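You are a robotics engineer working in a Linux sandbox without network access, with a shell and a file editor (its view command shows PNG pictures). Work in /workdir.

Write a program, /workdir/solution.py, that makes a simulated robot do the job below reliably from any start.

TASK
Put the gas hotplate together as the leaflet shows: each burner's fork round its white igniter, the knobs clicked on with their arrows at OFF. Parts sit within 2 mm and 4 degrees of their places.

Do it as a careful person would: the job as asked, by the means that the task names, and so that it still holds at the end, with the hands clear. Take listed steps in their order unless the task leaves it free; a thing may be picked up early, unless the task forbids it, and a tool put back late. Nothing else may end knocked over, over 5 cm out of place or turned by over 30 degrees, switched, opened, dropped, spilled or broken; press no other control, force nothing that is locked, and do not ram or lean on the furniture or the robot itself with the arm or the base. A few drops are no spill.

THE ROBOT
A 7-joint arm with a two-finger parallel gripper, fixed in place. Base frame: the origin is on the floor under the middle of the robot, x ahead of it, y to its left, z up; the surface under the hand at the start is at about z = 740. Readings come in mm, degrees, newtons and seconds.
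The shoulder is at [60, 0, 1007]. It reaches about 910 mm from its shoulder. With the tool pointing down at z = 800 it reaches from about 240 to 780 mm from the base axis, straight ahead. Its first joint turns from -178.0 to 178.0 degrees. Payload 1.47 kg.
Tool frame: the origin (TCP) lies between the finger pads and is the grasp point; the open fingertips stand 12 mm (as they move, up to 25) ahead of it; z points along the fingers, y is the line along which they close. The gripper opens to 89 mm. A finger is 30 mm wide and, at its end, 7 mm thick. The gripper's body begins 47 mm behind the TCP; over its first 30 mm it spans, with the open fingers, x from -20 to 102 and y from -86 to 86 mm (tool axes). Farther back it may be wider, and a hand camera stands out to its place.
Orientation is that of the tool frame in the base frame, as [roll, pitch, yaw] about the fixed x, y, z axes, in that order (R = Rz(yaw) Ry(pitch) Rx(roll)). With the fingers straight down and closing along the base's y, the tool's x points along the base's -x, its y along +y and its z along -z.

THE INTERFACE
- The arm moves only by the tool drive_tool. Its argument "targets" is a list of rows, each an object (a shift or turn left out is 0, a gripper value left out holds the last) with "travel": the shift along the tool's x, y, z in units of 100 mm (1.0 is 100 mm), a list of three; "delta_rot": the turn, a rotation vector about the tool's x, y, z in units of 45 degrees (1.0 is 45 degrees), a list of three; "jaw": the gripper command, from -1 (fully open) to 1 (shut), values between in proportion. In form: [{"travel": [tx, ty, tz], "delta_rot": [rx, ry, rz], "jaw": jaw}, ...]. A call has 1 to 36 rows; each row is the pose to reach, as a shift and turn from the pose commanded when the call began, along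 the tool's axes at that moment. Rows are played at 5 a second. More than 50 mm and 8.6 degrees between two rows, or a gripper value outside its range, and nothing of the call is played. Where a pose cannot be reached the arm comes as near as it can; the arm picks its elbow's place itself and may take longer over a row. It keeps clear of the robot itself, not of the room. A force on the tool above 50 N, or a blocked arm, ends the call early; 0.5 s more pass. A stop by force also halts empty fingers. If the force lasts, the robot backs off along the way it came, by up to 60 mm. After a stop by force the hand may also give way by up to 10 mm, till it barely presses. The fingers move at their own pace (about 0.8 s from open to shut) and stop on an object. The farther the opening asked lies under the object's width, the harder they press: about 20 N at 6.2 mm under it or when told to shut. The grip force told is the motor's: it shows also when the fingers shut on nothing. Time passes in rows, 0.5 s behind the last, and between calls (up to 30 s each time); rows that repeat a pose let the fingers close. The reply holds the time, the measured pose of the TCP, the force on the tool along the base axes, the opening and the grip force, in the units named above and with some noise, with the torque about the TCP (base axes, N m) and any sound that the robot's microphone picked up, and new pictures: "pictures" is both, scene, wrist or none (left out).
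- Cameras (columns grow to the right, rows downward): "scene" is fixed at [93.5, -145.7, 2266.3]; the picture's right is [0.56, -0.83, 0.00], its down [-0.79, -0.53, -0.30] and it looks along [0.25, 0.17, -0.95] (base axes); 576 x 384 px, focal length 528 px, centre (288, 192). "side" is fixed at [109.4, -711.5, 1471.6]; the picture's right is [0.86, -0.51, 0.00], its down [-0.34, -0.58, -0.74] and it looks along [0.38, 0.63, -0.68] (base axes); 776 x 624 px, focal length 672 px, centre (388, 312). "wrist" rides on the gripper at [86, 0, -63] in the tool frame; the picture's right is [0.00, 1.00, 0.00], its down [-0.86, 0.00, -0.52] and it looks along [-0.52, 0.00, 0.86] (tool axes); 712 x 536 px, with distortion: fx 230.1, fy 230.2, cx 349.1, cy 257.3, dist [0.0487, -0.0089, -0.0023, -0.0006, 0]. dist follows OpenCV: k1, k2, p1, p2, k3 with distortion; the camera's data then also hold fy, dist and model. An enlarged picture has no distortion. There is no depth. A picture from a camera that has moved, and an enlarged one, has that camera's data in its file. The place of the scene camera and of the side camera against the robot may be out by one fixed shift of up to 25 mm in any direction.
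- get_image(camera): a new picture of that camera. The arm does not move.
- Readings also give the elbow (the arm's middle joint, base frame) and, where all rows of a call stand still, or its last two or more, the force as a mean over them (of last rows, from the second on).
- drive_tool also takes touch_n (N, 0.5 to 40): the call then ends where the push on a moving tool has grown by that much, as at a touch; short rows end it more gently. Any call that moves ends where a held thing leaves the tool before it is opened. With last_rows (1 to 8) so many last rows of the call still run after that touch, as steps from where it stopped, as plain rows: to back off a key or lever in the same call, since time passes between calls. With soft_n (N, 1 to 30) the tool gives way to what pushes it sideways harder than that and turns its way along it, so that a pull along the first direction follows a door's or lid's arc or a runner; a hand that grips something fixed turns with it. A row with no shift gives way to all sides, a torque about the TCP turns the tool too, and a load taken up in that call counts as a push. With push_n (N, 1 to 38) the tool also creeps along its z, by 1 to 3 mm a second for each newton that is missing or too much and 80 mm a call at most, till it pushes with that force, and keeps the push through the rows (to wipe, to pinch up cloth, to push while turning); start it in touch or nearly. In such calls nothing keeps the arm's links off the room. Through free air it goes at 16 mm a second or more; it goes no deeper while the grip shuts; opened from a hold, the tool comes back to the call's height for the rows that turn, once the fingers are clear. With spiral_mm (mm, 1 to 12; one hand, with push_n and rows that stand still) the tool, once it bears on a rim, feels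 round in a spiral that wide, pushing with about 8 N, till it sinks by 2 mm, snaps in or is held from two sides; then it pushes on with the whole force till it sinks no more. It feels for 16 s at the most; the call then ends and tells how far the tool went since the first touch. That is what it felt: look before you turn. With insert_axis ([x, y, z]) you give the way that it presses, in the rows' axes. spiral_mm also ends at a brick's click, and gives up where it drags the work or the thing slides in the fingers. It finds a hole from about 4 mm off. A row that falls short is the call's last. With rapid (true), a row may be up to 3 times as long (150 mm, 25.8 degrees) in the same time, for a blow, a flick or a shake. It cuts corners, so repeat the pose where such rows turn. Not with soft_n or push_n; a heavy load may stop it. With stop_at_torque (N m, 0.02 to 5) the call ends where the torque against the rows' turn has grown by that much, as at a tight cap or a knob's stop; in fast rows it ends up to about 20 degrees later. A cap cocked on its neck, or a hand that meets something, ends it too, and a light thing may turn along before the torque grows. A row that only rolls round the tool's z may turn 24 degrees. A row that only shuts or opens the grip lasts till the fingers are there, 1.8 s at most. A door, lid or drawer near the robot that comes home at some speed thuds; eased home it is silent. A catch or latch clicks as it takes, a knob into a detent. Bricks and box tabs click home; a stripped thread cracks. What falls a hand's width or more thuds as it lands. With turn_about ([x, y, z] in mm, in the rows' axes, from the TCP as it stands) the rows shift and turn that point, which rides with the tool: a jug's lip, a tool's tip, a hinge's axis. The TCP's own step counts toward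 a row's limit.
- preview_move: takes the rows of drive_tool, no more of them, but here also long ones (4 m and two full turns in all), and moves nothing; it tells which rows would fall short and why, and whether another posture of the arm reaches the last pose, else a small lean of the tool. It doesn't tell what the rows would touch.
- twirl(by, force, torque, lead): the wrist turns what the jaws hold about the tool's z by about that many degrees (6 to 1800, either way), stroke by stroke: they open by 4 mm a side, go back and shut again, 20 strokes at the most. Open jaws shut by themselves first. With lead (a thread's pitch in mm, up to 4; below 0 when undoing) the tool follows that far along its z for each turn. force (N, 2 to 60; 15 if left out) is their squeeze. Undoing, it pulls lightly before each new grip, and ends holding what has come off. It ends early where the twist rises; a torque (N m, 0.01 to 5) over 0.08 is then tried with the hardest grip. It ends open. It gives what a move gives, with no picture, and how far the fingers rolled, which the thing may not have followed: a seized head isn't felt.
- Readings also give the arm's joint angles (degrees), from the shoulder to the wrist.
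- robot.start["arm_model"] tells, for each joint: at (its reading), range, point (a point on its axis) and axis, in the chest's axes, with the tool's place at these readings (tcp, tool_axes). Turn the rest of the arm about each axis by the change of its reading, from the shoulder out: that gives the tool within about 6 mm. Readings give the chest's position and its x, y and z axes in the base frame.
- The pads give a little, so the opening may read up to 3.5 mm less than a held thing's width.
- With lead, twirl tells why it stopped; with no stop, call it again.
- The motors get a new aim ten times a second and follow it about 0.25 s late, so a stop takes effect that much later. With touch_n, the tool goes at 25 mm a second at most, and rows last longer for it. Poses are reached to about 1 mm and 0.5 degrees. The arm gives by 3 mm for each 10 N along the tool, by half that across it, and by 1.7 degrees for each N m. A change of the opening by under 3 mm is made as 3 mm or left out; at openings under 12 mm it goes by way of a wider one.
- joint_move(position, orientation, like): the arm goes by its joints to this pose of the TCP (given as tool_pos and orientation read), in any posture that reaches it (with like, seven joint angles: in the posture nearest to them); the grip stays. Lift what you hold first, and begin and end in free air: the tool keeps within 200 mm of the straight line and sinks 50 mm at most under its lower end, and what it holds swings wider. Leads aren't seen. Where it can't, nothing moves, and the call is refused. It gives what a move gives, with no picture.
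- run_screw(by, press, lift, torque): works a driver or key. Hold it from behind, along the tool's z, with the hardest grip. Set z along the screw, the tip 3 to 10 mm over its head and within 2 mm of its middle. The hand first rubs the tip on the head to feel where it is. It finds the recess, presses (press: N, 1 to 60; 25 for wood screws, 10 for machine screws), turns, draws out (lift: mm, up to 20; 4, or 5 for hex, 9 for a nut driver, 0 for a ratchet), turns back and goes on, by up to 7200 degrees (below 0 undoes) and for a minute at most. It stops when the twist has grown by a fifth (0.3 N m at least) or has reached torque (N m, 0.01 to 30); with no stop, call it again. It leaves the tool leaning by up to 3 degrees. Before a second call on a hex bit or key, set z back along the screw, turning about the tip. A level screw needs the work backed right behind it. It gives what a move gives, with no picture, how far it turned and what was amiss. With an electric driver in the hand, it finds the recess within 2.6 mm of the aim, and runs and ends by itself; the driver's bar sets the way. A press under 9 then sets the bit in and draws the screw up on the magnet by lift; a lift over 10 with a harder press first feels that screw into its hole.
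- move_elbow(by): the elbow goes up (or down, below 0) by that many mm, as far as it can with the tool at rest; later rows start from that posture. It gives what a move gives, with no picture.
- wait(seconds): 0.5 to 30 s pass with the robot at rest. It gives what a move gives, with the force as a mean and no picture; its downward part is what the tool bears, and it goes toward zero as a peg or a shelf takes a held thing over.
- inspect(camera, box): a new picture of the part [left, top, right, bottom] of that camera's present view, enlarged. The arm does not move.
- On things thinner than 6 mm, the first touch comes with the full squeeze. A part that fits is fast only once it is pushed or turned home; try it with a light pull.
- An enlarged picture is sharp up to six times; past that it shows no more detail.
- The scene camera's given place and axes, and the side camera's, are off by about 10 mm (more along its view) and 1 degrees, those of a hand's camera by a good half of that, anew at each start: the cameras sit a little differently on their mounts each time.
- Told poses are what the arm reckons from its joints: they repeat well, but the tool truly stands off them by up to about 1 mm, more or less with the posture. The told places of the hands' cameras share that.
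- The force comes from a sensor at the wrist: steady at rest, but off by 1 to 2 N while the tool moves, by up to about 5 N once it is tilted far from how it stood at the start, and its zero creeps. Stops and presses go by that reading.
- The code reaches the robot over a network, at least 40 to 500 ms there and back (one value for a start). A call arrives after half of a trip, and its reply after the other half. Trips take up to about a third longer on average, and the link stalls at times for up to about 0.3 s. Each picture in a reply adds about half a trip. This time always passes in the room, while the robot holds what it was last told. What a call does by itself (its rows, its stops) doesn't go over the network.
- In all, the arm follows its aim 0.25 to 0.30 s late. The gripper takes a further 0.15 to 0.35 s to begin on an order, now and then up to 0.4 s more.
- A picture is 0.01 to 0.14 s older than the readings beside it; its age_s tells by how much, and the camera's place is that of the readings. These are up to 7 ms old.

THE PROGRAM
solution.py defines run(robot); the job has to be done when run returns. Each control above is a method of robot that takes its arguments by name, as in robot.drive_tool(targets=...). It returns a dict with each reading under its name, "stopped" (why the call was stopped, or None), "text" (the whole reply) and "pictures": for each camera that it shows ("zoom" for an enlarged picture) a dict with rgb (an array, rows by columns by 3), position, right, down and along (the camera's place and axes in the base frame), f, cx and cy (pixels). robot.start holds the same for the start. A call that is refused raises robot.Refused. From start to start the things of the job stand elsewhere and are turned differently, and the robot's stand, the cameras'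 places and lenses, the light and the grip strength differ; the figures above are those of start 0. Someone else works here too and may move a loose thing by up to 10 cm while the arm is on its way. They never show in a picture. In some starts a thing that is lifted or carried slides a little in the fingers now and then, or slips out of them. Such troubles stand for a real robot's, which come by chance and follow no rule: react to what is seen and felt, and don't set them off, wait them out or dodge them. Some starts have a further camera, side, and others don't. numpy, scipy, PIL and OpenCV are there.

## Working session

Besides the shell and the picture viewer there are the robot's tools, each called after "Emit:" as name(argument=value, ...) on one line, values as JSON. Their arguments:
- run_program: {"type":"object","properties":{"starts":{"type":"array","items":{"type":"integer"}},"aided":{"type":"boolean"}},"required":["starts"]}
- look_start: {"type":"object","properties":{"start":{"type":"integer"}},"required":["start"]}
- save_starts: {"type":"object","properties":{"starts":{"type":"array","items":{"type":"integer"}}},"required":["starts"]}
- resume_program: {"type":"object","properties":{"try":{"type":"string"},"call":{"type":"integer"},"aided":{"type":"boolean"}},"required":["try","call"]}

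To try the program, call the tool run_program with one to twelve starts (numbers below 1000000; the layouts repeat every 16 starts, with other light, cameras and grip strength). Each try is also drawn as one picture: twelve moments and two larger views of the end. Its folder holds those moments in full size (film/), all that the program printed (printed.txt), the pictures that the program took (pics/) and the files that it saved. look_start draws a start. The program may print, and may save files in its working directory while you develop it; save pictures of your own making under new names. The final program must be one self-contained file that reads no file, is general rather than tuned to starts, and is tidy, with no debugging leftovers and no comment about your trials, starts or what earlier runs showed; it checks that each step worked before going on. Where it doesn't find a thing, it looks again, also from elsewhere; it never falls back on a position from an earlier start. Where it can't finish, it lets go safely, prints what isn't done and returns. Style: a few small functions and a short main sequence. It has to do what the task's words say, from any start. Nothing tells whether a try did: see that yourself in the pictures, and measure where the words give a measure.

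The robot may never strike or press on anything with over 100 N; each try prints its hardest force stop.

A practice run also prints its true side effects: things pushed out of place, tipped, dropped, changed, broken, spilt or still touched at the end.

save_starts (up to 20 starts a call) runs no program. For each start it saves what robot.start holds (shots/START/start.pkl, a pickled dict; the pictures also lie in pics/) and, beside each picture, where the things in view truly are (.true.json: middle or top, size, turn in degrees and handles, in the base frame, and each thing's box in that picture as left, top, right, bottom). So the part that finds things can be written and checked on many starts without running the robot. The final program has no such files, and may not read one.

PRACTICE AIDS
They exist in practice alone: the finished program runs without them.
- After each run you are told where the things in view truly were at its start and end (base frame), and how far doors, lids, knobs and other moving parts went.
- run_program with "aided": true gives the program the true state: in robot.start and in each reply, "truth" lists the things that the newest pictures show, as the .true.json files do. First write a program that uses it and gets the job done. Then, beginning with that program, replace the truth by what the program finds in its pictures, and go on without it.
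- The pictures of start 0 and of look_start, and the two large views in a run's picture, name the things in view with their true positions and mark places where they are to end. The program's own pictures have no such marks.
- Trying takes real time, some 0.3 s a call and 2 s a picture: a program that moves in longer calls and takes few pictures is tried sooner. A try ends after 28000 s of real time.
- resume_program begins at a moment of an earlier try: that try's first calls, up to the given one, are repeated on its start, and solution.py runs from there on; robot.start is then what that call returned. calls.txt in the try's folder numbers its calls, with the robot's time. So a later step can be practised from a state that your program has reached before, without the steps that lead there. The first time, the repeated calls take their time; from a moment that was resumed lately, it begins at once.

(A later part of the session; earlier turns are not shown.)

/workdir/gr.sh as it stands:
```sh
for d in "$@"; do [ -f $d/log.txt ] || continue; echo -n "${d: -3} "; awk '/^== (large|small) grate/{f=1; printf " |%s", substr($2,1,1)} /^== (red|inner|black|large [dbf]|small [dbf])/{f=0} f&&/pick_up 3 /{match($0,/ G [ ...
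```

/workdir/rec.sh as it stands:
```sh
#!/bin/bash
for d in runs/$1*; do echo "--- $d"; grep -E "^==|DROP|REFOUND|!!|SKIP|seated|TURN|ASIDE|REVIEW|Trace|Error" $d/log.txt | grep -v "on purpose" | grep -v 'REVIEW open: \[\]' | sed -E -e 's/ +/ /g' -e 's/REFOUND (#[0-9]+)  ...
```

Emit:
run_program(starts=[215,221,232,234,235,238,239,240,241,242], aided=true)

```text
start 215: the program ran to its end; ended at 880 s after 377 calls; force stops 0; side effects: none; picture: runs/030_start215/film.png
truly, at the start (base frame, mm): hotplate base middle [445.0, 70.0, 789.0], turned -90.0 degrees; large drip ring middle [387.0, 418.0, 747.0], turned -88.0 degrees; large burner body middle [719.0, 216.0, 756.0], turned -72.0 degrees; large flame ring middle [715.0, 71.0, 748.0], turned -176.0 degrees; black ring cap middle [745.0, -53.0, 747.0], turned -86.0 degrees; inner flame crown middle [323.0, 631.0, 750.0], turned 63.0 degrees; inner burner disc middle [437.0, 578.0, 747.0], turned -140.0 degrees; large grate middle [679.0, 541.0, 774.0], turned 68.0 degrees; small drip ring middle [360.0, -275.0, 747.0], turned -1.0 degrees; small burner body middle [712.0, -168.0, 755.0], turned 96.0 degrees; small flame ring middle [856.0, -231.0, 748.0], turned -48.0 degrees; small burner disc middle [720.0, -312.0, 747.0], turned 151.0 degrees; small grate middle [562.0, -332.0, 774.0], turned -84.0 degrees; red gas knob middle [436.0, -524.0, 754.0], turned 40.0 degrees; red gas knob middle [351.0, -467.0, 754.0], turned 25.0 degrees; red gas knob middle [498.0, -508.0, 754.0], turned -31.0 degrees
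truly, at the end (base frame, mm): hotplate base middle [445.0, 70.0, 789.0], turned -90.0 degrees; large drip ring middle [473.0, 179.0, 807.0], turned -118.0 degrees; large burner body middle [467.0, 180.0, 822.0], turned -90.0 degrees; large flame ring middle [474.0, 180.0, 834.0], turned -156.0 degrees; black ring cap middle [474.0, 180.0, 843.0], turned -77.0 degrees; inner flame crown middle [474.0, 180.0, 836.0], turned 10.0 degrees; inner burner disc middle [473.0, 180.0, 847.0], turned -180.0 degrees; large grate middle [474.0, 180.0, 834.0], turned 0.0 degrees; small drip ring middle [472.0, -55.0, 807.0], turned 27.0 degrees; small burner body middle [467.0, -55.0, 821.0], turned -90.0 degrees; small flame ring middle [473.0, -55.0, 834.0], turned 11.0 degrees; small burner disc middle [473.0, -55.0, 843.0], turned 175.0 degrees; small grate middle [472.0, -55.0, 834.0], turned -90.0 degrees; red gas knob middle [322.0, -55.0, 817.0], turned -90.0 degrees; red gas knob middle [322.0, 230.0, 817.0], turned -90.0 degrees; red gas knob middle [322.0, 130.0, 817.0], turned -90.0 degrees
Trying again: the arm did not get to its goal: stopped in row 6: the held thing left the tool; the commanded pose is now the measured one
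The hotplate is put together.

start 221: the program ran to its end; ended at 719 s after 303 calls; force stops 0; side effects: none; picture: runs/030_start221/film.png
truly, at the start (base frame, mm): hotplate base middle [473.0, 37.0, 789.0], turned -90.0 degrees; large drip ring middle [454.0, 384.0, 747.0], turned -98.0 degrees; large burner body middle [742.0, 205.0, 756.0], turned -53.0 degrees; large flame ring middle [738.0, 67.0, 748.0], turned -91.0 degrees; black ring cap middle [785.0, -59.0, 747.0], turned 75.0 degrees; inner flame crown middle [313.0, 327.0, 750.0], turned 144.0 degrees; inner burner disc middle [485.0, 543.0, 747.0], turned 45.0 degrees; large grate middle [706.0, 505.0, 774.0], turned -74.0 degrees; small drip ring middle [394.0, -338.0, 747.0], turned -91.0 degrees; small burner body middle [748.0, -177.0, 755.0], turned 83.0 degrees; small flame ring middle [767.0, -264.0, 748.0], turned 2.0 degrees; small burner disc middle [807.0, -403.0, 747.0], turned -60.0 degrees; small grate middle [595.0, -370.0, 774.0], turned -106.0 degrees; red gas knob middle [305.0, -516.0, 754.0], turned 64.0 degrees; red gas knob middle [416.0, -478.0, 754.0], turned 83.0 degrees; red gas knob middle [430.0, -565.0, 754.0], turned -167.0 degrees
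truly, at the end (base frame, mm): hotplate base middle [473.0, 37.0, 789.0], turned -90.0 degrees; large drip ring middle [501.0, 147.0, 807.0], turned -118.0 degrees; large burner body middle [495.0, 147.0, 822.0], turned -91.0 degrees; large flame ring middle [500.0, 147.0, 834.0], turned -92.0 degrees; black ring cap middle [501.0, 146.0, 843.0], turned 175.0 degrees; inner flame crown middle [500.0, 147.0, 836.0], turned 110.0 degrees; inner burner disc middle [500.0, 146.0, 847.0], turned 15.0 degrees; large grate middle [501.0, 147.0, 834.0], turned -90.0 degrees; small drip ring middle [499.0, -88.0, 807.0], turned -61.0 degrees; small burner body middle [494.0, -89.0, 821.0], turned -90.0 degrees; small flame ring middle [500.0, -88.0, 834.0], turned 31.0 degrees; small burner disc middle [501.0, -88.0, 843.0], turned -9.0 degrees; small grate middle [500.0, -89.0, 834.0], turned -90.0 degrees; red gas knob middle [349.0, -88.0, 817.0], turned -90.0 degrees; red gas knob middle [350.0, 197.0, 817.0], turned -91.0 degrees; red gas knob middle [349.0, 97.0, 817.0], turned -90.0 degrees
The hotplate is put together.

start 232: the program ran to its end; ended at 1133 s after 477 calls; force stops 0; side effects: none; picture: runs/030_start232/film.png
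truly, at the start (base frame, mm): hotplate base middle [421.0, 23.0, 789.0], turned -92.0 degrees; large drip ring middle [400.0, 424.0, 747.0], turned 22.0 degrees; large burner body middle [735.0, 213.0, 756.0], turned -81.0 degrees; large flame ring middle [678.0, 77.0, 748.0], turned -96.0 degrees; black ring cap middle [748.0, -57.0, 747.0], turned -95.0 degrees; inner flame crown middle [375.0, 588.0, 750.0], turned 161.0 degrees; inner burner disc middle [298.0, 590.0, 747.0], turned 171.0 degrees; large grate middle [657.0, 398.0, 774.0], turned 96.0 degrees; small drip ring middle [375.0, -317.0, 747.0], turned -1.0 degrees; small burner body middle [677.0, -210.0, 755.0], turned -113.0 degrees; small flame ring middle [829.0, -216.0, 748.0], turned 140.0 degrees; small burner disc middle [725.0, -314.0, 747.0], turned -113.0 degrees; small grate middle [582.0, -483.0, 774.0], turned -90.0 degrees; red gas knob middle [349.0, -471.0, 754.0], turned 179.0 degrees; red gas knob middle [460.0, -527.0, 754.0], turned -159.0 degrees; red gas knob middle [499.0, -352.0, 754.0], turned 18.0 degrees
truly, at the end (base frame, mm): hotplate base middle [421.0, 23.0, 789.0], turned -92.0 degrees; large drip ring middle [452.0, 132.0, 807.0], turned -9.0 degrees; large burner body middle [446.0, 132.0, 822.0], turned -93.0 degrees; large flame ring middle [452.0, 132.0, 834.0], turned -80.0 degrees; black ring cap middle [452.0, 132.0, 843.0], turned -98.0 degrees; inner flame crown middle [452.0, 131.0, 836.0], turned 116.0 degrees; inner burner disc middle [453.0, 131.0, 847.0], turned 119.0 degrees; large grate middle [452.0, 132.0, 834.0], turned 88.0 degrees; small drip ring middle [445.0, -103.0, 807.0], turned 27.0 degrees; small burner body middle [440.0, -102.0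, 821.0], turned -92.0 degrees; small flame ring middle [446.0, -103.0, 834.0], turned 107.0 degrees; small burner disc middle [446.0, -102.0, 843.0], turned -82.0 degrees; small grate middle [445.0, -103.0, 834.0], turned -91.0 degrees; red gas knob middle [300.0, 86.0, 817.0], turned -91.0 degrees; red gas knob middle [303.0, 186.0, 817.0], turned -92.0 degrees; red gas knob middle [294.0, -98.0, 817.0], turned -92.0 degrees
Trying again: the arm did not get to its goal: stopped in row 9: the held thing left the tool; the commanded pose is now the measured one
Trying again: the fingers did not close on the red gas knob
Trying again: the arm did not get to its goal: stopped in row 22: the held thing left the tool; the commanded pose is now the measured one
The hotplate is put together.

start 234: the program ran to its end; ended at 679 s after 309 calls; force stops 0; side effects: none; picture: runs/030_start234/film.png
truly, at the start (base frame, mm): hotplate base middle [445.0, 70.0, 789.0], turned -90.0 degrees; large drip ring middle [362.0, 451.0, 747.0], turned 104.0 degrees; large burner body middle [721.0, 265.0, 756.0], turned -51.0 degrees; large flame ring middle [711.0, 101.0, 748.0], turned -86.0 degrees; black ring cap middle [698.0, -44.0, 747.0], turned -80.0 degrees; inner flame crown middle [415.0, 654.0, 750.0], turned -40.0 degrees; inner burner disc middle [523.0, 340.0, 747.0], turned 57.0 degrees; large grate middle [698.0, 489.0, 774.0], turned 18.0 degrees; small drip ring middle [352.0, -270.0, 747.0], turned -89.0 degrees; small burner body middle [684.0, -166.0, 755.0], turned -34.0 degrees; small flame ring middle [755.0, -267.0, 748.0], turned 80.0 degrees; small burner disc middle [796.0, -414.0, 747.0], turned -62.0 degrees; small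 grate middle [561.0, -343.0, 774.0], turned 126.0 degrees; red gas knob middle [311.0, -458.0, 754.0], turned -2.0 degrees; red gas knob middle [286.0, -402.0, 754.0], turned 132.0 degrees; red gas knob middle [405.0, -509.0, 754.0], turned -133.0 degrees
truly, at the end (base frame, mm): hotplate base middle [445.0, 70.0, 789.0], turned -90.0 degrees; large drip ring middle [473.0, 180.0, 807.0], turned 64.0 degrees; large burner body middle [467.0, 180.0, 822.0], turned -89.0 degrees; large flame ring middle [472.0, 180.0, 834.0], turned -66.0 degrees; black ring cap middle [472.0, 180.0, 843.0], turned -51.0 degrees; inner flame crown middle [473.0, 180.0, 836.0], turned -58.0 degrees; inner burner disc middle [473.0, 180.0, 847.0], turned -14.0 degrees; large grate middle [473.0, 181.0, 834.0], turned 0.0 degrees; small drip ring middle [474.0, -55.0, 807.0], turned -59.0 degrees; small burner body middle [467.0, -55.0, 821.0], turned -89.0 degrees; small flame ring middle [473.0, -55.0, 834.0], turned 71.0 degrees; small burner disc middle [473.0, -55.0, 843.0], turned -71.0 degrees; small grate middle [473.0, -55.0, 834.0], turned -180.0 degrees; red gas knob middle [322.0, -55.0, 817.0], turned -90.0 degrees; red gas knob middle [322.0, 230.0, 817.0], turned -90.0 degrees; red gas knob middle [322.0, 130.0, 817.0], turned -90.0 degrees
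The hotplate is put together.

start 235: the program ran to its end; ended at 719 s after 327 calls; force stops 0; side effects: none; picture: runs/030_start235/film.png
truly, at the start (base frame, mm): hotplate base middle [446.0, -30.0, 789.0], turned -90.0 degrees; large drip ring middle [310.0, 346.0, 747.0], turned -86.0 degrees; large burner body middle [719.0, 179.0, 756.0], turned -78.0 degrees; large flame ring middle [699.0, 33.0, 748.0], turned -84.0 degrees; black ring cap middle [693.0, -134.0, 747.0], turned -111.0 degrees; inner flame crown middle [300.0, 489.0, 750.0], turned -115.0 degrees; inner burner disc middle [523.0, 254.0, 747.0], turned 71.0 degrees; large grate middle [587.0, 426.0, 774.0], turned 10.0 degrees; small drip ring middle [357.0, -378.0, 747.0], turned -72.0 degrees; small burner body middle [696.0, -261.0, 755.0], turned -95.0 degrees; small flame ring middle [799.0, -424.0, 748.0], turned 83.0 degrees; small burner disc middle [710.0, -396.0, 747.0], turned 162.0 degrees; small grate middle [547.0, -374.0, 774.0], turned 90.0 degrees; red gas knob middle [374.0, -516.0, 754.0], turned 95.0 degrees; red gas knob middle [525.0, -497.0, 754.0], turned 22.0 degrees; red gas knob middle [437.0, -567.0, 754.0], turned -127.0 degrees
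truly, at the end (base frame, mm): hotplate base middle [446.0, -30.0, 789.0], turned -90.0 degrees; large drip ring middle [473.0, 80.0, 807.0], turned -126.0 degrees; large burner body middle [467.0, 80.0, 822.0], turned -90.0 degrees; large flame ring middle [472.0, 80.0, 834.0], turned -73.0 degrees; black ring cap middle [472.0, 80.0, 843.0], turned -81.0 degrees; inner flame crown middle [473.0, 80.0, 836.0], turned -165.0 degrees; inner burner disc middle [472.0, 80.0, 847.0], turned 1.0 degrees; large grate middle [472.0, 80.0, 834.0], turned 0.0 degrees; small drip ring middle [474.0, -155.0, 807.0], turned -41.0 degrees; small burner body middle [468.0, -155.0, 821.0], turned -90.0 degrees; small flame ring middle [474.0, -155.0, 834.0], turned 85.0 degrees; small burner disc middle [474.0, -155.0, 843.0], turned -158.0 degrees; small grate middle [473.0, -155.0, 834.0], turned 90.0 degrees; red gas knob middle [322.0, 130.0, 817.0], turned -90.0 degrees; red gas knob middle [322.0, -155.0, 817.0], turned -90.0 degrees; red gas knob middle [322.0, 30.0, 817.0], turned -90.0 degrees
The hotplate is put together.

start 238: the program ran to its end; ended at 1494 s after 624 calls; force stops 0; side effects: none; picture: runs/030_start238/film.png
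truly, at the start (base frame, mm): hotplate base middle [433.0, 69.0, 789.0], turned -89.0 degrees; large drip ring middle [400.0, 447.0, 747.0], turned -99.0 degrees; large burner body middle [743.0, 239.0, 756.0], turned 92.0 degrees; large flame ring middle [675.0, 115.0, 748.0], turned -97.0 degrees; black ring cap middle [731.0, -9.0, 747.0], turned -88.0 degrees; inner flame crown middle [417.0, 669.0, 750.0], turned 144.0 degrees; inner burner disc middle [381.0, 599.0, 747.0], turned 136.0 degrees; large grate middle [666.0, 525.0, 774.0], turned -167.0 degrees; small drip ring middle [483.0, -473.0, 747.0], turned -179.0 degrees; small burner body middle [709.0, -233.0, 755.0], turned 100.0 degrees; small flame ring middle [718.0, -134.0, 748.0], turned -48.0 degrees; small burner disc middle [642.0, -463.0, 747.0], turned 89.0 degrees; small grate middle [560.0, -300.0, 774.0], turned -92.0 degrees; red gas knob middle [289.0, -485.0, 754.0], turned 12.0 degrees; red gas knob middle [370.0, -297.0, 754.0], turned 77.0 degrees; red gas knob middle [438.0, -323.0, 754.0], turned -112.0 degrees
truly, at the end (base frame, mm): hotplate base middle [433.0, 69.0, 789.0], turned -89.0 degrees; large drip ring middle [459.0, 180.0, 807.0], turned -130.0 degrees; large burner body middle [453.0, 180.0, 822.0], turned -88.0 degrees; large flame ring middle [460.0, 181.0, 834.0], turned -87.0 degrees; black ring cap middle [460.0, 181.0, 843.0], turned -58.0 degrees; inner flame crown middle [460.0, 180.0, 836.0], turned 82.0 degrees; inner burner disc middle [460.0, 179.0, 847.0], turned 100.0 degrees; large grate middle [460.0, 180.0, 834.0], turned -179.0 degrees; small drip ring middle [462.0, -55.0, 807.0], turned -151.0 degrees; small burner body middle [457.0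, -55.0, 821.0], turned -89.0 degrees; small flame ring middle [463.0, -54.0, 834.0], turned -48.0 degrees; small burner disc middle [462.0, -54.0, 843.0], turned 139.0 degrees; small grate middle [462.0, -55.0, 834.0], turned -89.0 degrees; red gas knob middle [308.0, 127.0, 817.0], turned -89.0 degrees; red gas knob middle [307.0, 227.0, 817.0], turned -89.0 degrees; red gas knob middle [312.0, -58.0, 817.0], turned -89.0 degrees
Trying again: the arm did not get to its goal: stopped in row 5: the held thing left the tool; the commanded pose is now the measured one
The hotplate is put together.

start 239: the program ran to its end; ended at 978 s after 432 calls; force stops 0; side effects: none; picture: runs/030_start239/film.png
truly, at the start (base frame, mm): hotplate base middle [433.0, 81.0, 789.0], turned -90.0 degrees; large drip ring middle [357.0, 452.0, 747.0], turned -83.0 degrees; large burner body middle [710.0, 271.0, 756.0], turned -79.0 degrees; large flame ring middle [672.0, 119.0, 748.0], turned -92.0 degrees; black ring cap middle [748.0, -15.0, 747.0], turned 158.0 degrees; inner flame crown middle [303.0, 616.0, 750.0], turned -149.0 degrees; inner burner disc middle [443.0, 611.0, 747.0], turned -108.0 degrees; large grate middle [599.0, 454.0, 774.0], turned -90.0 degrees; small drip ring middle [350.0, -244.0, 747.0], turned -11.0 degrees; small burner body middle [709.0, -193.0, 755.0], turned -7.0 degrees; small flame ring middle [753.0, -386.0, 748.0], turned -107.0 degrees; small burner disc middle [813.0, -264.0, 747.0], turned -155.0 degrees; small grate middle [542.0, -278.0, 774.0], turned -97.0 degrees; red gas knob middle [335.0, -385.0, 754.0], turned 2.0 degrees; red gas knob middle [418.0, -452.0, 754.0], turned 24.0 degrees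; red gas knob middle [478.0, -426.0, 754.0], turned 156.0 degrees
truly, at the end (base frame, mm): hotplate base middle [433.0, 81.0, 789.0], turned -90.0 degrees; large drip ring middle [460.0, 191.0, 807.0], turned -122.0 degrees; large burner body middle [455.0, 192.0, 822.0], turned -90.0 degrees; large flame ring middle [460.0, 191.0, 834.0], turned -82.0 degrees; black ring cap middle [461.0, 191.0, 843.0], turned -162.0 degrees; inner flame crown middle [461.0, 192.0, 836.0], turned 172.0 degrees; inner burner disc middle [461.0, 193.0, 847.0], turned -138.0 degrees; large grate middle [461.0, 192.0, 834.0], turned -90.0 degrees; small drip ring middle [460.0, -44.0, 807.0], turned 19.0 degrees; small burner body middle [454.0, -44.0, 821.0], turned -90.0 degrees; small flame ring middle [461.0, -43.0, 834.0], turned -57.0 degrees; small burner disc middle [460.0, -44.0, 843.0], turned 175.0 degrees; small grate middle [461.0, -44.0, 834.0], turned -90.0 degrees; red gas knob middle [309.0, -44.0, 817.0], turned -90.0 degrees; red gas knob middle [309.0, 141.0, 817.0], turned -90.0 degrees; red gas knob middle [309.0, 241.0, 817.0], turned -90.0 degrees
Trying again: the arm did not get to its goal: stopped in row 6: the held thing left the tool; the commanded pose is now the measured one
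Trying again: the arm did not get to its goal: stopped in row 8: the held thing left the tool; the commanded pose is now the measured one
The hotplate is put together.

start 240: the program ran to its end; ended at 774 s after 309 calls; force stops 0; side effects: none; picture: runs/030_start240/film.png
truly, at the start (base frame, mm): hotplate base middle [426.0, 122.0, 789.0], turned 88.0 degrees; large drip ring middle [411.0, 509.0, 747.0], turned 97.0 degrees; large burner body middle [750.0, 301.0, 756.0], turned 108.0 degrees; large flame ring middle [680.0, 170.0, 748.0], turned -90.0 degrees; black ring cap middle [742.0, 43.0, 747.0], turned -101.0 degrees; inner flame crown middle [274.0, 681.0, 750.0], turned -152.0 degrees; inner burner disc middle [365.0, 654.0, 747.0], turned 168.0 degrees; large grate middle [637.0, 587.0, 774.0], turned -175.0 degrees; small drip ring middle [372.0, -210.0, 747.0], turned -86.0 degrees; small burner body middle [797.0, -256.0, 755.0], turned 107.0 degrees; small flame ring middle [655.0, -87.0, 748.0], turned 162.0 degrees; small burner disc middle [637.0, -418.0, 747.0], turned 25.0 degrees; small grate middle [599.0, -252.0, 774.0], turned -91.0 degrees; red gas knob middle [332.0, -419.0, 754.0], turned 69.0 degrees; red gas knob middle [371.0, -328.0, 754.0], turned -137.0 degrees; red gas knob middle [463.0, -330.0, 754.0], turned 150.0 degrees
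truly, at the end (base frame, mm): hotplate base middle [426.0, 122.0, 789.0], turned 88.0 degrees; large drip ring middle [394.0, 14.0, 807.0], turned 35.0 degrees; large burner body middle [401.0, 12.0, 822.0], turned 87.0 degrees; large flame ring middle [395.0, 12.0, 834.0], turned -102.0 degrees; black ring cap middle [395.0, 13.0, 843.0], turned -112.0 degrees; inner flame crown middle [394.0, 12.0, 836.0], turned 132.0 degrees; inner burner disc middle [394.0, 13.0, 847.0], turned 104.0 degrees; large grate middle [395.0, 13.0, 834.0], turned 88.0 degrees; small drip ring middle [402.0, 248.0, 807.0], turned -18.0 degrees; small burner body middle [408.0, 248.0, 821.0], turned 88.0 degrees; small flame ring middle [402.0, 248.0, 834.0], turned -150.0 degrees; small burner disc middle [403.0, 248.0, 843.0], turned 103.0 degrees; small grate middle [402.0, 247.0, 834.0], turned -92.0 degrees; red gas knob middle [553.0, 243.0, 817.0], turned 88.0 degrees; red gas knob middle [544.0, -42.0, 817.0], turned 88.0 degrees; red gas knob middle [547.0, 58.0, 817.0], turned 88.0 degrees
The hotplate is put together.

start 241: the program ran to its end; ended at 677 s after 318 calls; force stops 0; side effects: none; picture: runs/030_start241/film.png
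truly, at the start (base frame, mm): hotplate base middle [428.0, 54.0, 789.0], turned -89.0 degrees; large drip ring middle [409.0, 417.0, 747.0], turned -94.0 degrees; large burner body middle [698.0, 254.0, 756.0], turned -77.0 degrees; large flame ring middle [723.0, 119.0, 748.0], turned -89.0 degrees; black ring cap middle [734.0, -19.0, 747.0], turned -3.0 degrees; inner flame crown middle [432.0, 553.0, 750.0], turned -74.0 degrees; inner burner disc middle [316.0, 598.0, 747.0], turned 27.0 degrees; large grate middle [700.0, 552.0, 774.0], turned -155.0 degrees; small drip ring middle [337.0, -276.0, 747.0], turned -91.0 degrees; small burner body middle [712.0, -134.0, 755.0], turned -66.0 degrees; small flame ring middle [715.0, -294.0, 748.0], turned -69.0 degrees; small burner disc middle [789.0, -393.0, 747.0], turned -169.0 degrees; small grate middle [539.0, -299.0, 774.0], turned -104.0 degrees; red gas knob middle [338.0, -448.0, 754.0], turned 173.0 degrees; red gas knob middle [476.0, -533.0, 754.0], turned 39.0 degrees; red gas knob middle [399.0, -471.0, 754.0], turned 15.0 degrees
truly, at the end (base frame, mm): hotplate base middle [428.0, 54.0, 789.0], turned -89.0 degrees; large drip ring middle [455.0, 164.0, 807.0], turned -123.0 degrees; large burner body middle [449.0, 164.0, 822.0], turned -90.0 degrees; large flame ring middle [455.0, 164.0, 834.0], turned -79.0 degrees; black ring cap middle [455.0, 165.0, 843.0], turned 29.0 degrees; inner flame crown middle [455.0, 164.0, 836.0], turned -114.0 degrees; inner burner disc middle [454.0, 164.0, 847.0], turned -22.0 degrees; large grate middle [455.0, 164.0, 834.0], turned -179.0 degrees; small drip ring middle [457.0, -71.0, 807.0], turned -62.0 degrees; small burner body middle [452.0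, -70.0, 821.0], turned -90.0 degrees; small flame ring middle [457.0, -71.0, 834.0], turned -58.0 degrees; small burner disc middle [457.0, -71.0, 843.0], turned -178.0 degrees; small grate middle [458.0, -71.0, 834.0], turned -89.0 degrees; red gas knob middle [304.0, 112.0, 817.0], turned -89.0 degrees; red gas knob middle [306.0, -73.0, 817.0], turned -89.0 degrees; red gas knob middle [303.0, 212.0, 817.0], turned -89.0 degrees
The hotplate is put together.

start 242: the program ran to its end; ended at 691 s after 322 calls; force stops 0; side effects: none; picture: runs/030_start242/film.png
truly, at the start (base frame, mm): hotplate base middle [419.0, 110.0, 789.0], turned -89.0 degrees; large drip ring middle [457.0, 499.0, 747.0], turned -109.0 degrees; large burner body middle [706.0, 320.0, 756.0], turned -87.0 degrees; large flame ring middle [676.0, 197.0, 748.0], turned -98.0 degrees; black ring cap middle [686.0, -33.0, 747.0], turned -158.0 degrees; inner flame crown middle [408.0, 671.0, 750.0], turned -67.0 degrees; inner burner disc middle [301.0, 614.0, 747.0], turned -25.0 degrees; large grate middle [738.0, 533.0, 774.0], turned -121.0 degrees; small drip ring middle [348.0, -218.0, 747.0], turned -81.0 degrees; small burner body middle [722.0, -167.0, 755.0], turned -175.0 degrees; small flame ring middle [727.0, -333.0, 748.0], turned 114.0 degrees; small burner disc middle [514.0, -421.0, 747.0], turned 78.0 degrees; small grate middle [570.0, -233.0, 774.0], turned -87.0 degrees; red gas knob middle [311.0, -341.0, 754.0], turned -103.0 degrees; red gas knob middle [418.0, -437.0, 754.0], turned 29.0 degrees; red gas knob middle [429.0, -347.0, 754.0], turned 104.0 degrees
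truly, at the end (base frame, mm): hotplate base middle [419.0, 110.0, 789.0], turned -89.0 degrees; large drip ring middle [444.0, 220.0, 807.0], turned -126.0 degrees; large burner body middle [438.0, 220.0, 822.0], turned -88.0 degrees; large flame ring middle [444.0, 221.0, 834.0], turned -86.0 degrees; black ring cap middle [444.0, 221.0, 843.0], turned -126.0 degrees; inner flame crown middle [445.0, 220.0, 836.0], turned -118.0 degrees; inner burner disc middle [444.0, 220.0, 847.0], turned -67.0 degrees; large grate middle [444.0, 221.0, 834.0], turned -179.0 degrees; small drip ring middle [449.0, -14.0, 807.0], turned -39.0 degrees; small burner body middle [444.0, -14.0, 821.0], turned -89.0 degrees; small flame ring middle [450.0, -14.0, 834.0], turned 166.0 degrees; small burner disc middle [450.0, -14.0, 843.0], turned 120.0 degrees; small grate middle [450.0, -15.0, 834.0], turned -89.0 degrees; red gas knob middle [294.0, 167.0, 817.0], turned -89.0 degrees; red gas knob middle [298.0, -18.0, 817.0], turned -88.0 degrees; red gas knob middle [292.0, 267.0, 817.0], turned -89.0 degrees
The hotplate is put together.
```

```bash
cd /workdir; ./rec.sh 030 900; bash gr.sh runs/030_*; cat t34.py; python t34.py 030
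```

```text
--- runs/030_start215

 inner flame crown!! travel @ 6 slip F#49(329,610,740) [-0.9 0.7 1. ] tilt 0/0 R[inner flame crown] OK
 small burner disc OK R[inner burner disc]
--- runs/030_start221

 small burner disc OK R[inner burner disc]
--- runs/030_start232

 inner burner disc!! travel @ 9 slip F#52(336,477,740) [0.2 0.6 0.5] tilt 0/0 R[inner burner disc] OK
 small grate BAD [-1.6 -0.4 0. 0. -0. -0. ] OK
 red gas knob!! pick_up the fingers did not close on knob F#121(378,-399,740) [-0.3 -0. 0.1] tilt 0/0 R[red gas knob]!! travel @ 22 slip F#152(301,72,810) [ 0.1 -0.7 1.6] tilt 32/32 R[red gas knob] OK
--- runs/030_start234

 small grate BAD [-0.4 1.8 -0. 0. 0. -0. ] OK
--- runs/030_start235

 small burner disc OK R[inner burner disc]
--- runs/030_start238

 large burner body!! travel @ 5 slip F#39(732,236,739) [ 0.5 -1. -1. ] tilt 0/0 R[large drip ring, large burner body]
 large drip ring BAD [-1.3 -0.9 -0. 0.9 -0.4 -0. ] OK
 large burner body BAD [ 0.1 -2.3 1.2 0.3 0.1 -0.1] BAD [-0.2 -2. 1.3 0.1 -0. -0.9] OK
 inner burner disc BAD [-1.2 -1.5 -0. 0.3 -0. -0. ] OK
 small burner disc BAD [ 1.7 0.2 -0. -0. -0.3 0. ] OK R[large drip ring]
 large grate BAD [-1.8 0.3 -0. -0. 0.1 -0.1] OK
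 red gas knob OK R[red gas knob]
 red gas knob BAD [ 1.4 -2.8 0. -0. 0.1 -0. ] OK
--- runs/030_start239

 small burner body!! travel @ 6 slip F#46(690,-169,751) [-0.3 0.4 0.4] tilt 49/49 R[large drip ring, small burner body]
 large grate!! travel @ 8 slip F#104(610,456,740) [-0.5 0.2 -0.1] tilt 0/0 R[large grate] OK
--- runs/030_start240

 small burner disc OK R[inner burner disc]
--- runs/030_start241

 small burner disc OK R[inner burner disc]
--- runs/030_start242

 small burner disc BAD [ 1.1 -1.1 -0. 0.3 -0.2 -0. ] OK R[inner burner disc]
215  |l G21.7 G22.0 18 22 > 28 1 |s G21.6 0 > 0
221  |l G23.7 G24.2 16 19 > 20 1 |s G24.1 1 > 1
232  |l G22.4 G22.8 18 20 > 21 2 |s G22.4 26 50 > 52 1 G23.2
234  |l G20.0 G20.0 14 > 19 1 |s G0.1 G19.7 7 > 52 2 G19.9
235  |l G23.2 11 > 16 1 |s G22.7 0 > 2
238  |l G24.0 G23.4 9 > 12 1 G23.9 |s G23.4 0 > 1
239  |l G28.1 8 > ! G28.1 G28.1 4 > 5 0 |s G28.1 0 > 0
240  |l G28.0 G27.5 7 > 9 1 |s G28.2 0 > 0
241  |l G24.4 G23.9 7 > 9 0 |s G23.9 0 > 0
242  |l G28.0 G27.5 1 > 3 0 |s G27.8 0 > 0
# bias of measurements and placings, in the camera's direction
from dev import *
import collections
H={'drip':7,'large burner body':15.6,'small burner body':14.5,'crown':10.5,'flame ring':8.5,'disc':7,'cap':7,'grate':33.8,'knob':13.6}
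def cen(p,P): return apply(P,[(0,-6.05*('body' in p.name),[b for a,b in H.items() if a in p.name][0])])[0]
Q=collections.defaultdict(list); B=[]; ALL=[]
for d in sorted(sum([glob.glob(f'runs/{r}_*') for r in sys.argv[1:]],[])):
    V=load_run(d[5:]); base=V[-1].base
    hp=[t for v in V[:11] for t in v.log['truth'] or [] if 'hotplate' in t['name']]
    if not hp: continue
    B.append(apply(inv(base),[hp[0]['centre']])[0]); ALL.append((d,base,hp[0]['centre']))
B=np.array(B); mid=B.mean(0); print('hotplate middle in its frame',mid,'sd',B.std(0))
for d,base,c in ALL:
    V=load_run(d[5:]); off=c-apply(base,[mid])[0]; off[2]=0
    for v in V:
        f=v.fit
        if not f or v.part is None or v.tag not in('measure','put_on','advance','','review','measure_load'): continue
        kind='load' if v.tag=='measure_load' else 'review' if v.tag=='review' else 'seat' if f['spread'][2] in(1.5,2.5) else None
        if not kind: continue
        p=[q for q in PARTS.values() if len(q.shape)==f['n'] and (kind=='review' or q is v.part)]
        if not p: continue
        p=min(p,key=lambda q:norm(apply(base,[q.seat])[0]-f['pose'][:3,3])); t=true_of(v,p.name,f['pose'][:3,3])
        if t is None or t['tilt']>4: continue
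        seat=min((base@frame(*q.seat) for q in leaflet_parts() if q.name==p.name),key=lambda s:norm(s[:3,3]-f['pose'][:3,3]))
        x=unit(v.tool[:3,0]*(1,1,0)); R=np.array([x,np.cross(UP,x),UP]); tc=t['centre']-off
        e=R@(cen(p,f['pose'])-tc); pl=R@(tc-cen(p,seat))
        if norm(e)<4 and (kind=='load' or norm(pl)<4): Q[p.name,kind].append(np.r_[e,pl[:2]])
for k in sorted(Q,key=lambda k:(k[1],list(PARTS).index(k[0]))):
    q=np.array(Q[k]); print('%-18s %-6s n%2d meas-true'%(*k,len(q)),q.mean(0)[:3].round(1),'sd',q.std(0)[:2].round(1),*(('true-seat',q.mean(0)[3:].round(1),'sd',q.std(0)[3:].round(1),'max %.1f'%norm(q[:,3:],axis=1).max()) if k[1]!='load' else ()))
hotplate middle in its frame [109.91 -27.66 -11.19] sd [0.69 0.6  0.43]
large drip ring    load   n16 meas-true [ 0.7 -0.2  0.5] sd [0.5 1.1]
small drip ring    load   n20 meas-true [ 0.3 -0.4  0.3] sd [0.6 0.8]
large burner body  load   n10 meas-true [0.  0.2 0.6] sd [0.7 0.6]
small burner body  load   n10 meas-true [-0.4 -0.1  0.4] sd [0.6 0.6]
inner flame crown  load   n10 meas-true [ 0.1 -0.1  0. ] sd [0.5 0.6]
large flame ring   load   n 9 meas-true [ 0.5 -0.1  0.2] sd [0.8 0.7]
small flame ring   load   n10 meas-true [-0.2 -0.4 -0.2] sd [0.7 0.7]
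inner burner disc  load   n10 meas-true [-0.6 -0.3 -0.5] sd [0.6 0.6]
black ring cap     load   n10 meas-true [-0.  -0.  -0.1] sd [1.  0.4]
small burner disc  load   n10 meas-true [-0.3 -0.2 -0.4] sd [0.7 0.7]
large grate        load   n13 meas-true [ 0.  -0.1  0.2] sd [0.5 0.6]
small grate        load   n18 meas-true [ 0.1  0.  -0.2] sd [0.6 0.5]
red gas knob       load   n30 meas-true [ 0.5 -0.   0.5] sd [0.7 0.6]
large drip ring    review n42 meas-true [-0.  -0.1  0.4] sd [0.6 0.8] true-seat [-0.2  0.2] sd [0.6 0.8] max 2.1
small drip ring    review n35 meas-true [ 0.2 -0.1  0.5] sd [0.5 0.4] true-seat [-0.3  0.1] sd [0.5 0.4] max 1.2
large burner body  review n 2 meas-true [-0.5 -0.6  0.5] sd [0.7 0.5] true-seat [0.5 0.4] sd [0.7 0.8] max 1.3
small burner body  review n 1 meas-true [-0.8 -0.9  0.5] sd [0. 0.] true-seat [0.5 0.1] sd [0. 0.] max 0.5
inner flame crown  review n 1 meas-true [0.  0.5 0.6] sd [0. 0.] true-seat [ 0.3 -0.3] sd [0. 0.] max 0.4
large flame ring   review n 1 meas-true [-0.2  0.   0.4] sd [0. 0.] true-seat [ 0.3 -0.3] sd [0. 0.] max 0.4
small flame ring   review n 1 meas-true [-0.2 -0.4 -0.2] sd [0. 0.] true-seat [ 0.8 -0.1] sd [0. 0.] max 0.8
inner burner disc  review n49 meas-true [-0.1 -0.2 -0.1] sd [0.7 0.6] true-seat [ 0.3 -0.2] sd [1. 1.] max 2.4
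black ring cap     review n33 meas-true [ 0.1 -0.2  0.1] sd [0.6 0.4] true-seat [0.2 0.3] sd [0.7 0.8] max 2.0
small burner disc  review n31 meas-true [-0.3 -0.4 -0.1] sd [0.5 0.5] true-seat [0.2 0.4] sd [0.4 0.7] max 2.0
large grate        review n16 meas-true [-0.2  0.  -0. ] sd [0.8 0.5] true-seat [0.3 0.2] sd [0.6 0.5] max 1.3
small grate        review n14 meas-true [-0.2 -0.2  0. ] sd [0.6 0.7] true-seat [-0.1 -0.1] sd [0.5 0.5] max 1.1
red gas knob       review n43 meas-true [-0.1 -0.  -0.1] sd [0.7 0.6] true-seat [-0.2 -0.1] sd [0.7 0.6] max 1.8
large drip ring    seat   n17 meas-true [-0.1 -0.2  0. ] sd [0.9 0.8] true-seat [-0.1  0.5] sd [0.6 0.8] max 2.1
small drip ring    seat   n11 meas-true [ 0.2 -0.3  0.4] sd [0.4 0.5] true-seat [-0.3  0.1] sd [0.5 0.4] max 1.2
large burner body  seat   n15 meas-true [-0.5 -0.   0.2] sd [0.8 0.7] true-seat [0.2 0.4] sd [0.9 0.7] max 2.1
small burner body  seat   n10 meas-true [-0.8 -0.2  0.1] sd [0.6 0.4] true-seat [ 0.5 -0. ] sd [0.5 0.5] max 1.8
inner flame crown  seat   n11 meas-true [ 0.  -0.3 -0.2] sd [0.7 0.4] true-seat [0.2 0.3] sd [0.7 0.5] max 1.2
large flame ring   seat   n10 meas-true [ 0.4 -0.4  0.1] sd [0.8 0.8] true-seat [-0.   0.1] sd [0.7 0.8] max 2.0
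small flame ring   seat   n10 meas-true [-0.3 -0.4 -0.4] sd [0.6 0.4] true-seat [0.7 0.4] sd [0.6 0.5] max 1.7
inner burner disc  seat   n18 meas-true [-0.1 -0.2 -0.2] sd [0.6 0.6] true-seat [ 0.1 -0. ] sd [0.8 0.5] max 1.4
black ring cap     seat   n11 meas-true [ 0.  -0.1 -0. ] sd [0.8 0.4] true-seat [0.4 0.2] sd [0.8 0.7] max 2.0
small burner disc  seat   n14 meas-true [-0.4 -0.3 -0.1] sd [0.6 0.6] true-seat [0.8 0.1] sd [1.  0.8] max 3.1
large grate        seat   n14 meas-true [-0.  -0.2  0.1] sd [0.8 0.6] true-seat [-0.1  0.4] sd [0.7 0.5] max 1.3
small grate        seat   n14 meas-true [ 0.  -0.   0.1] sd [0.5 0.5] true-seat [-0.3 -0.1] sd [0.6 0.6] max 1.3
red gas knob       seat   n40 meas-true [ 0.  -0.  -0.2] sd [0.7 0.6] true-seat [-0.2 -0.2] sd [0.7 0.7] max 1.8
```

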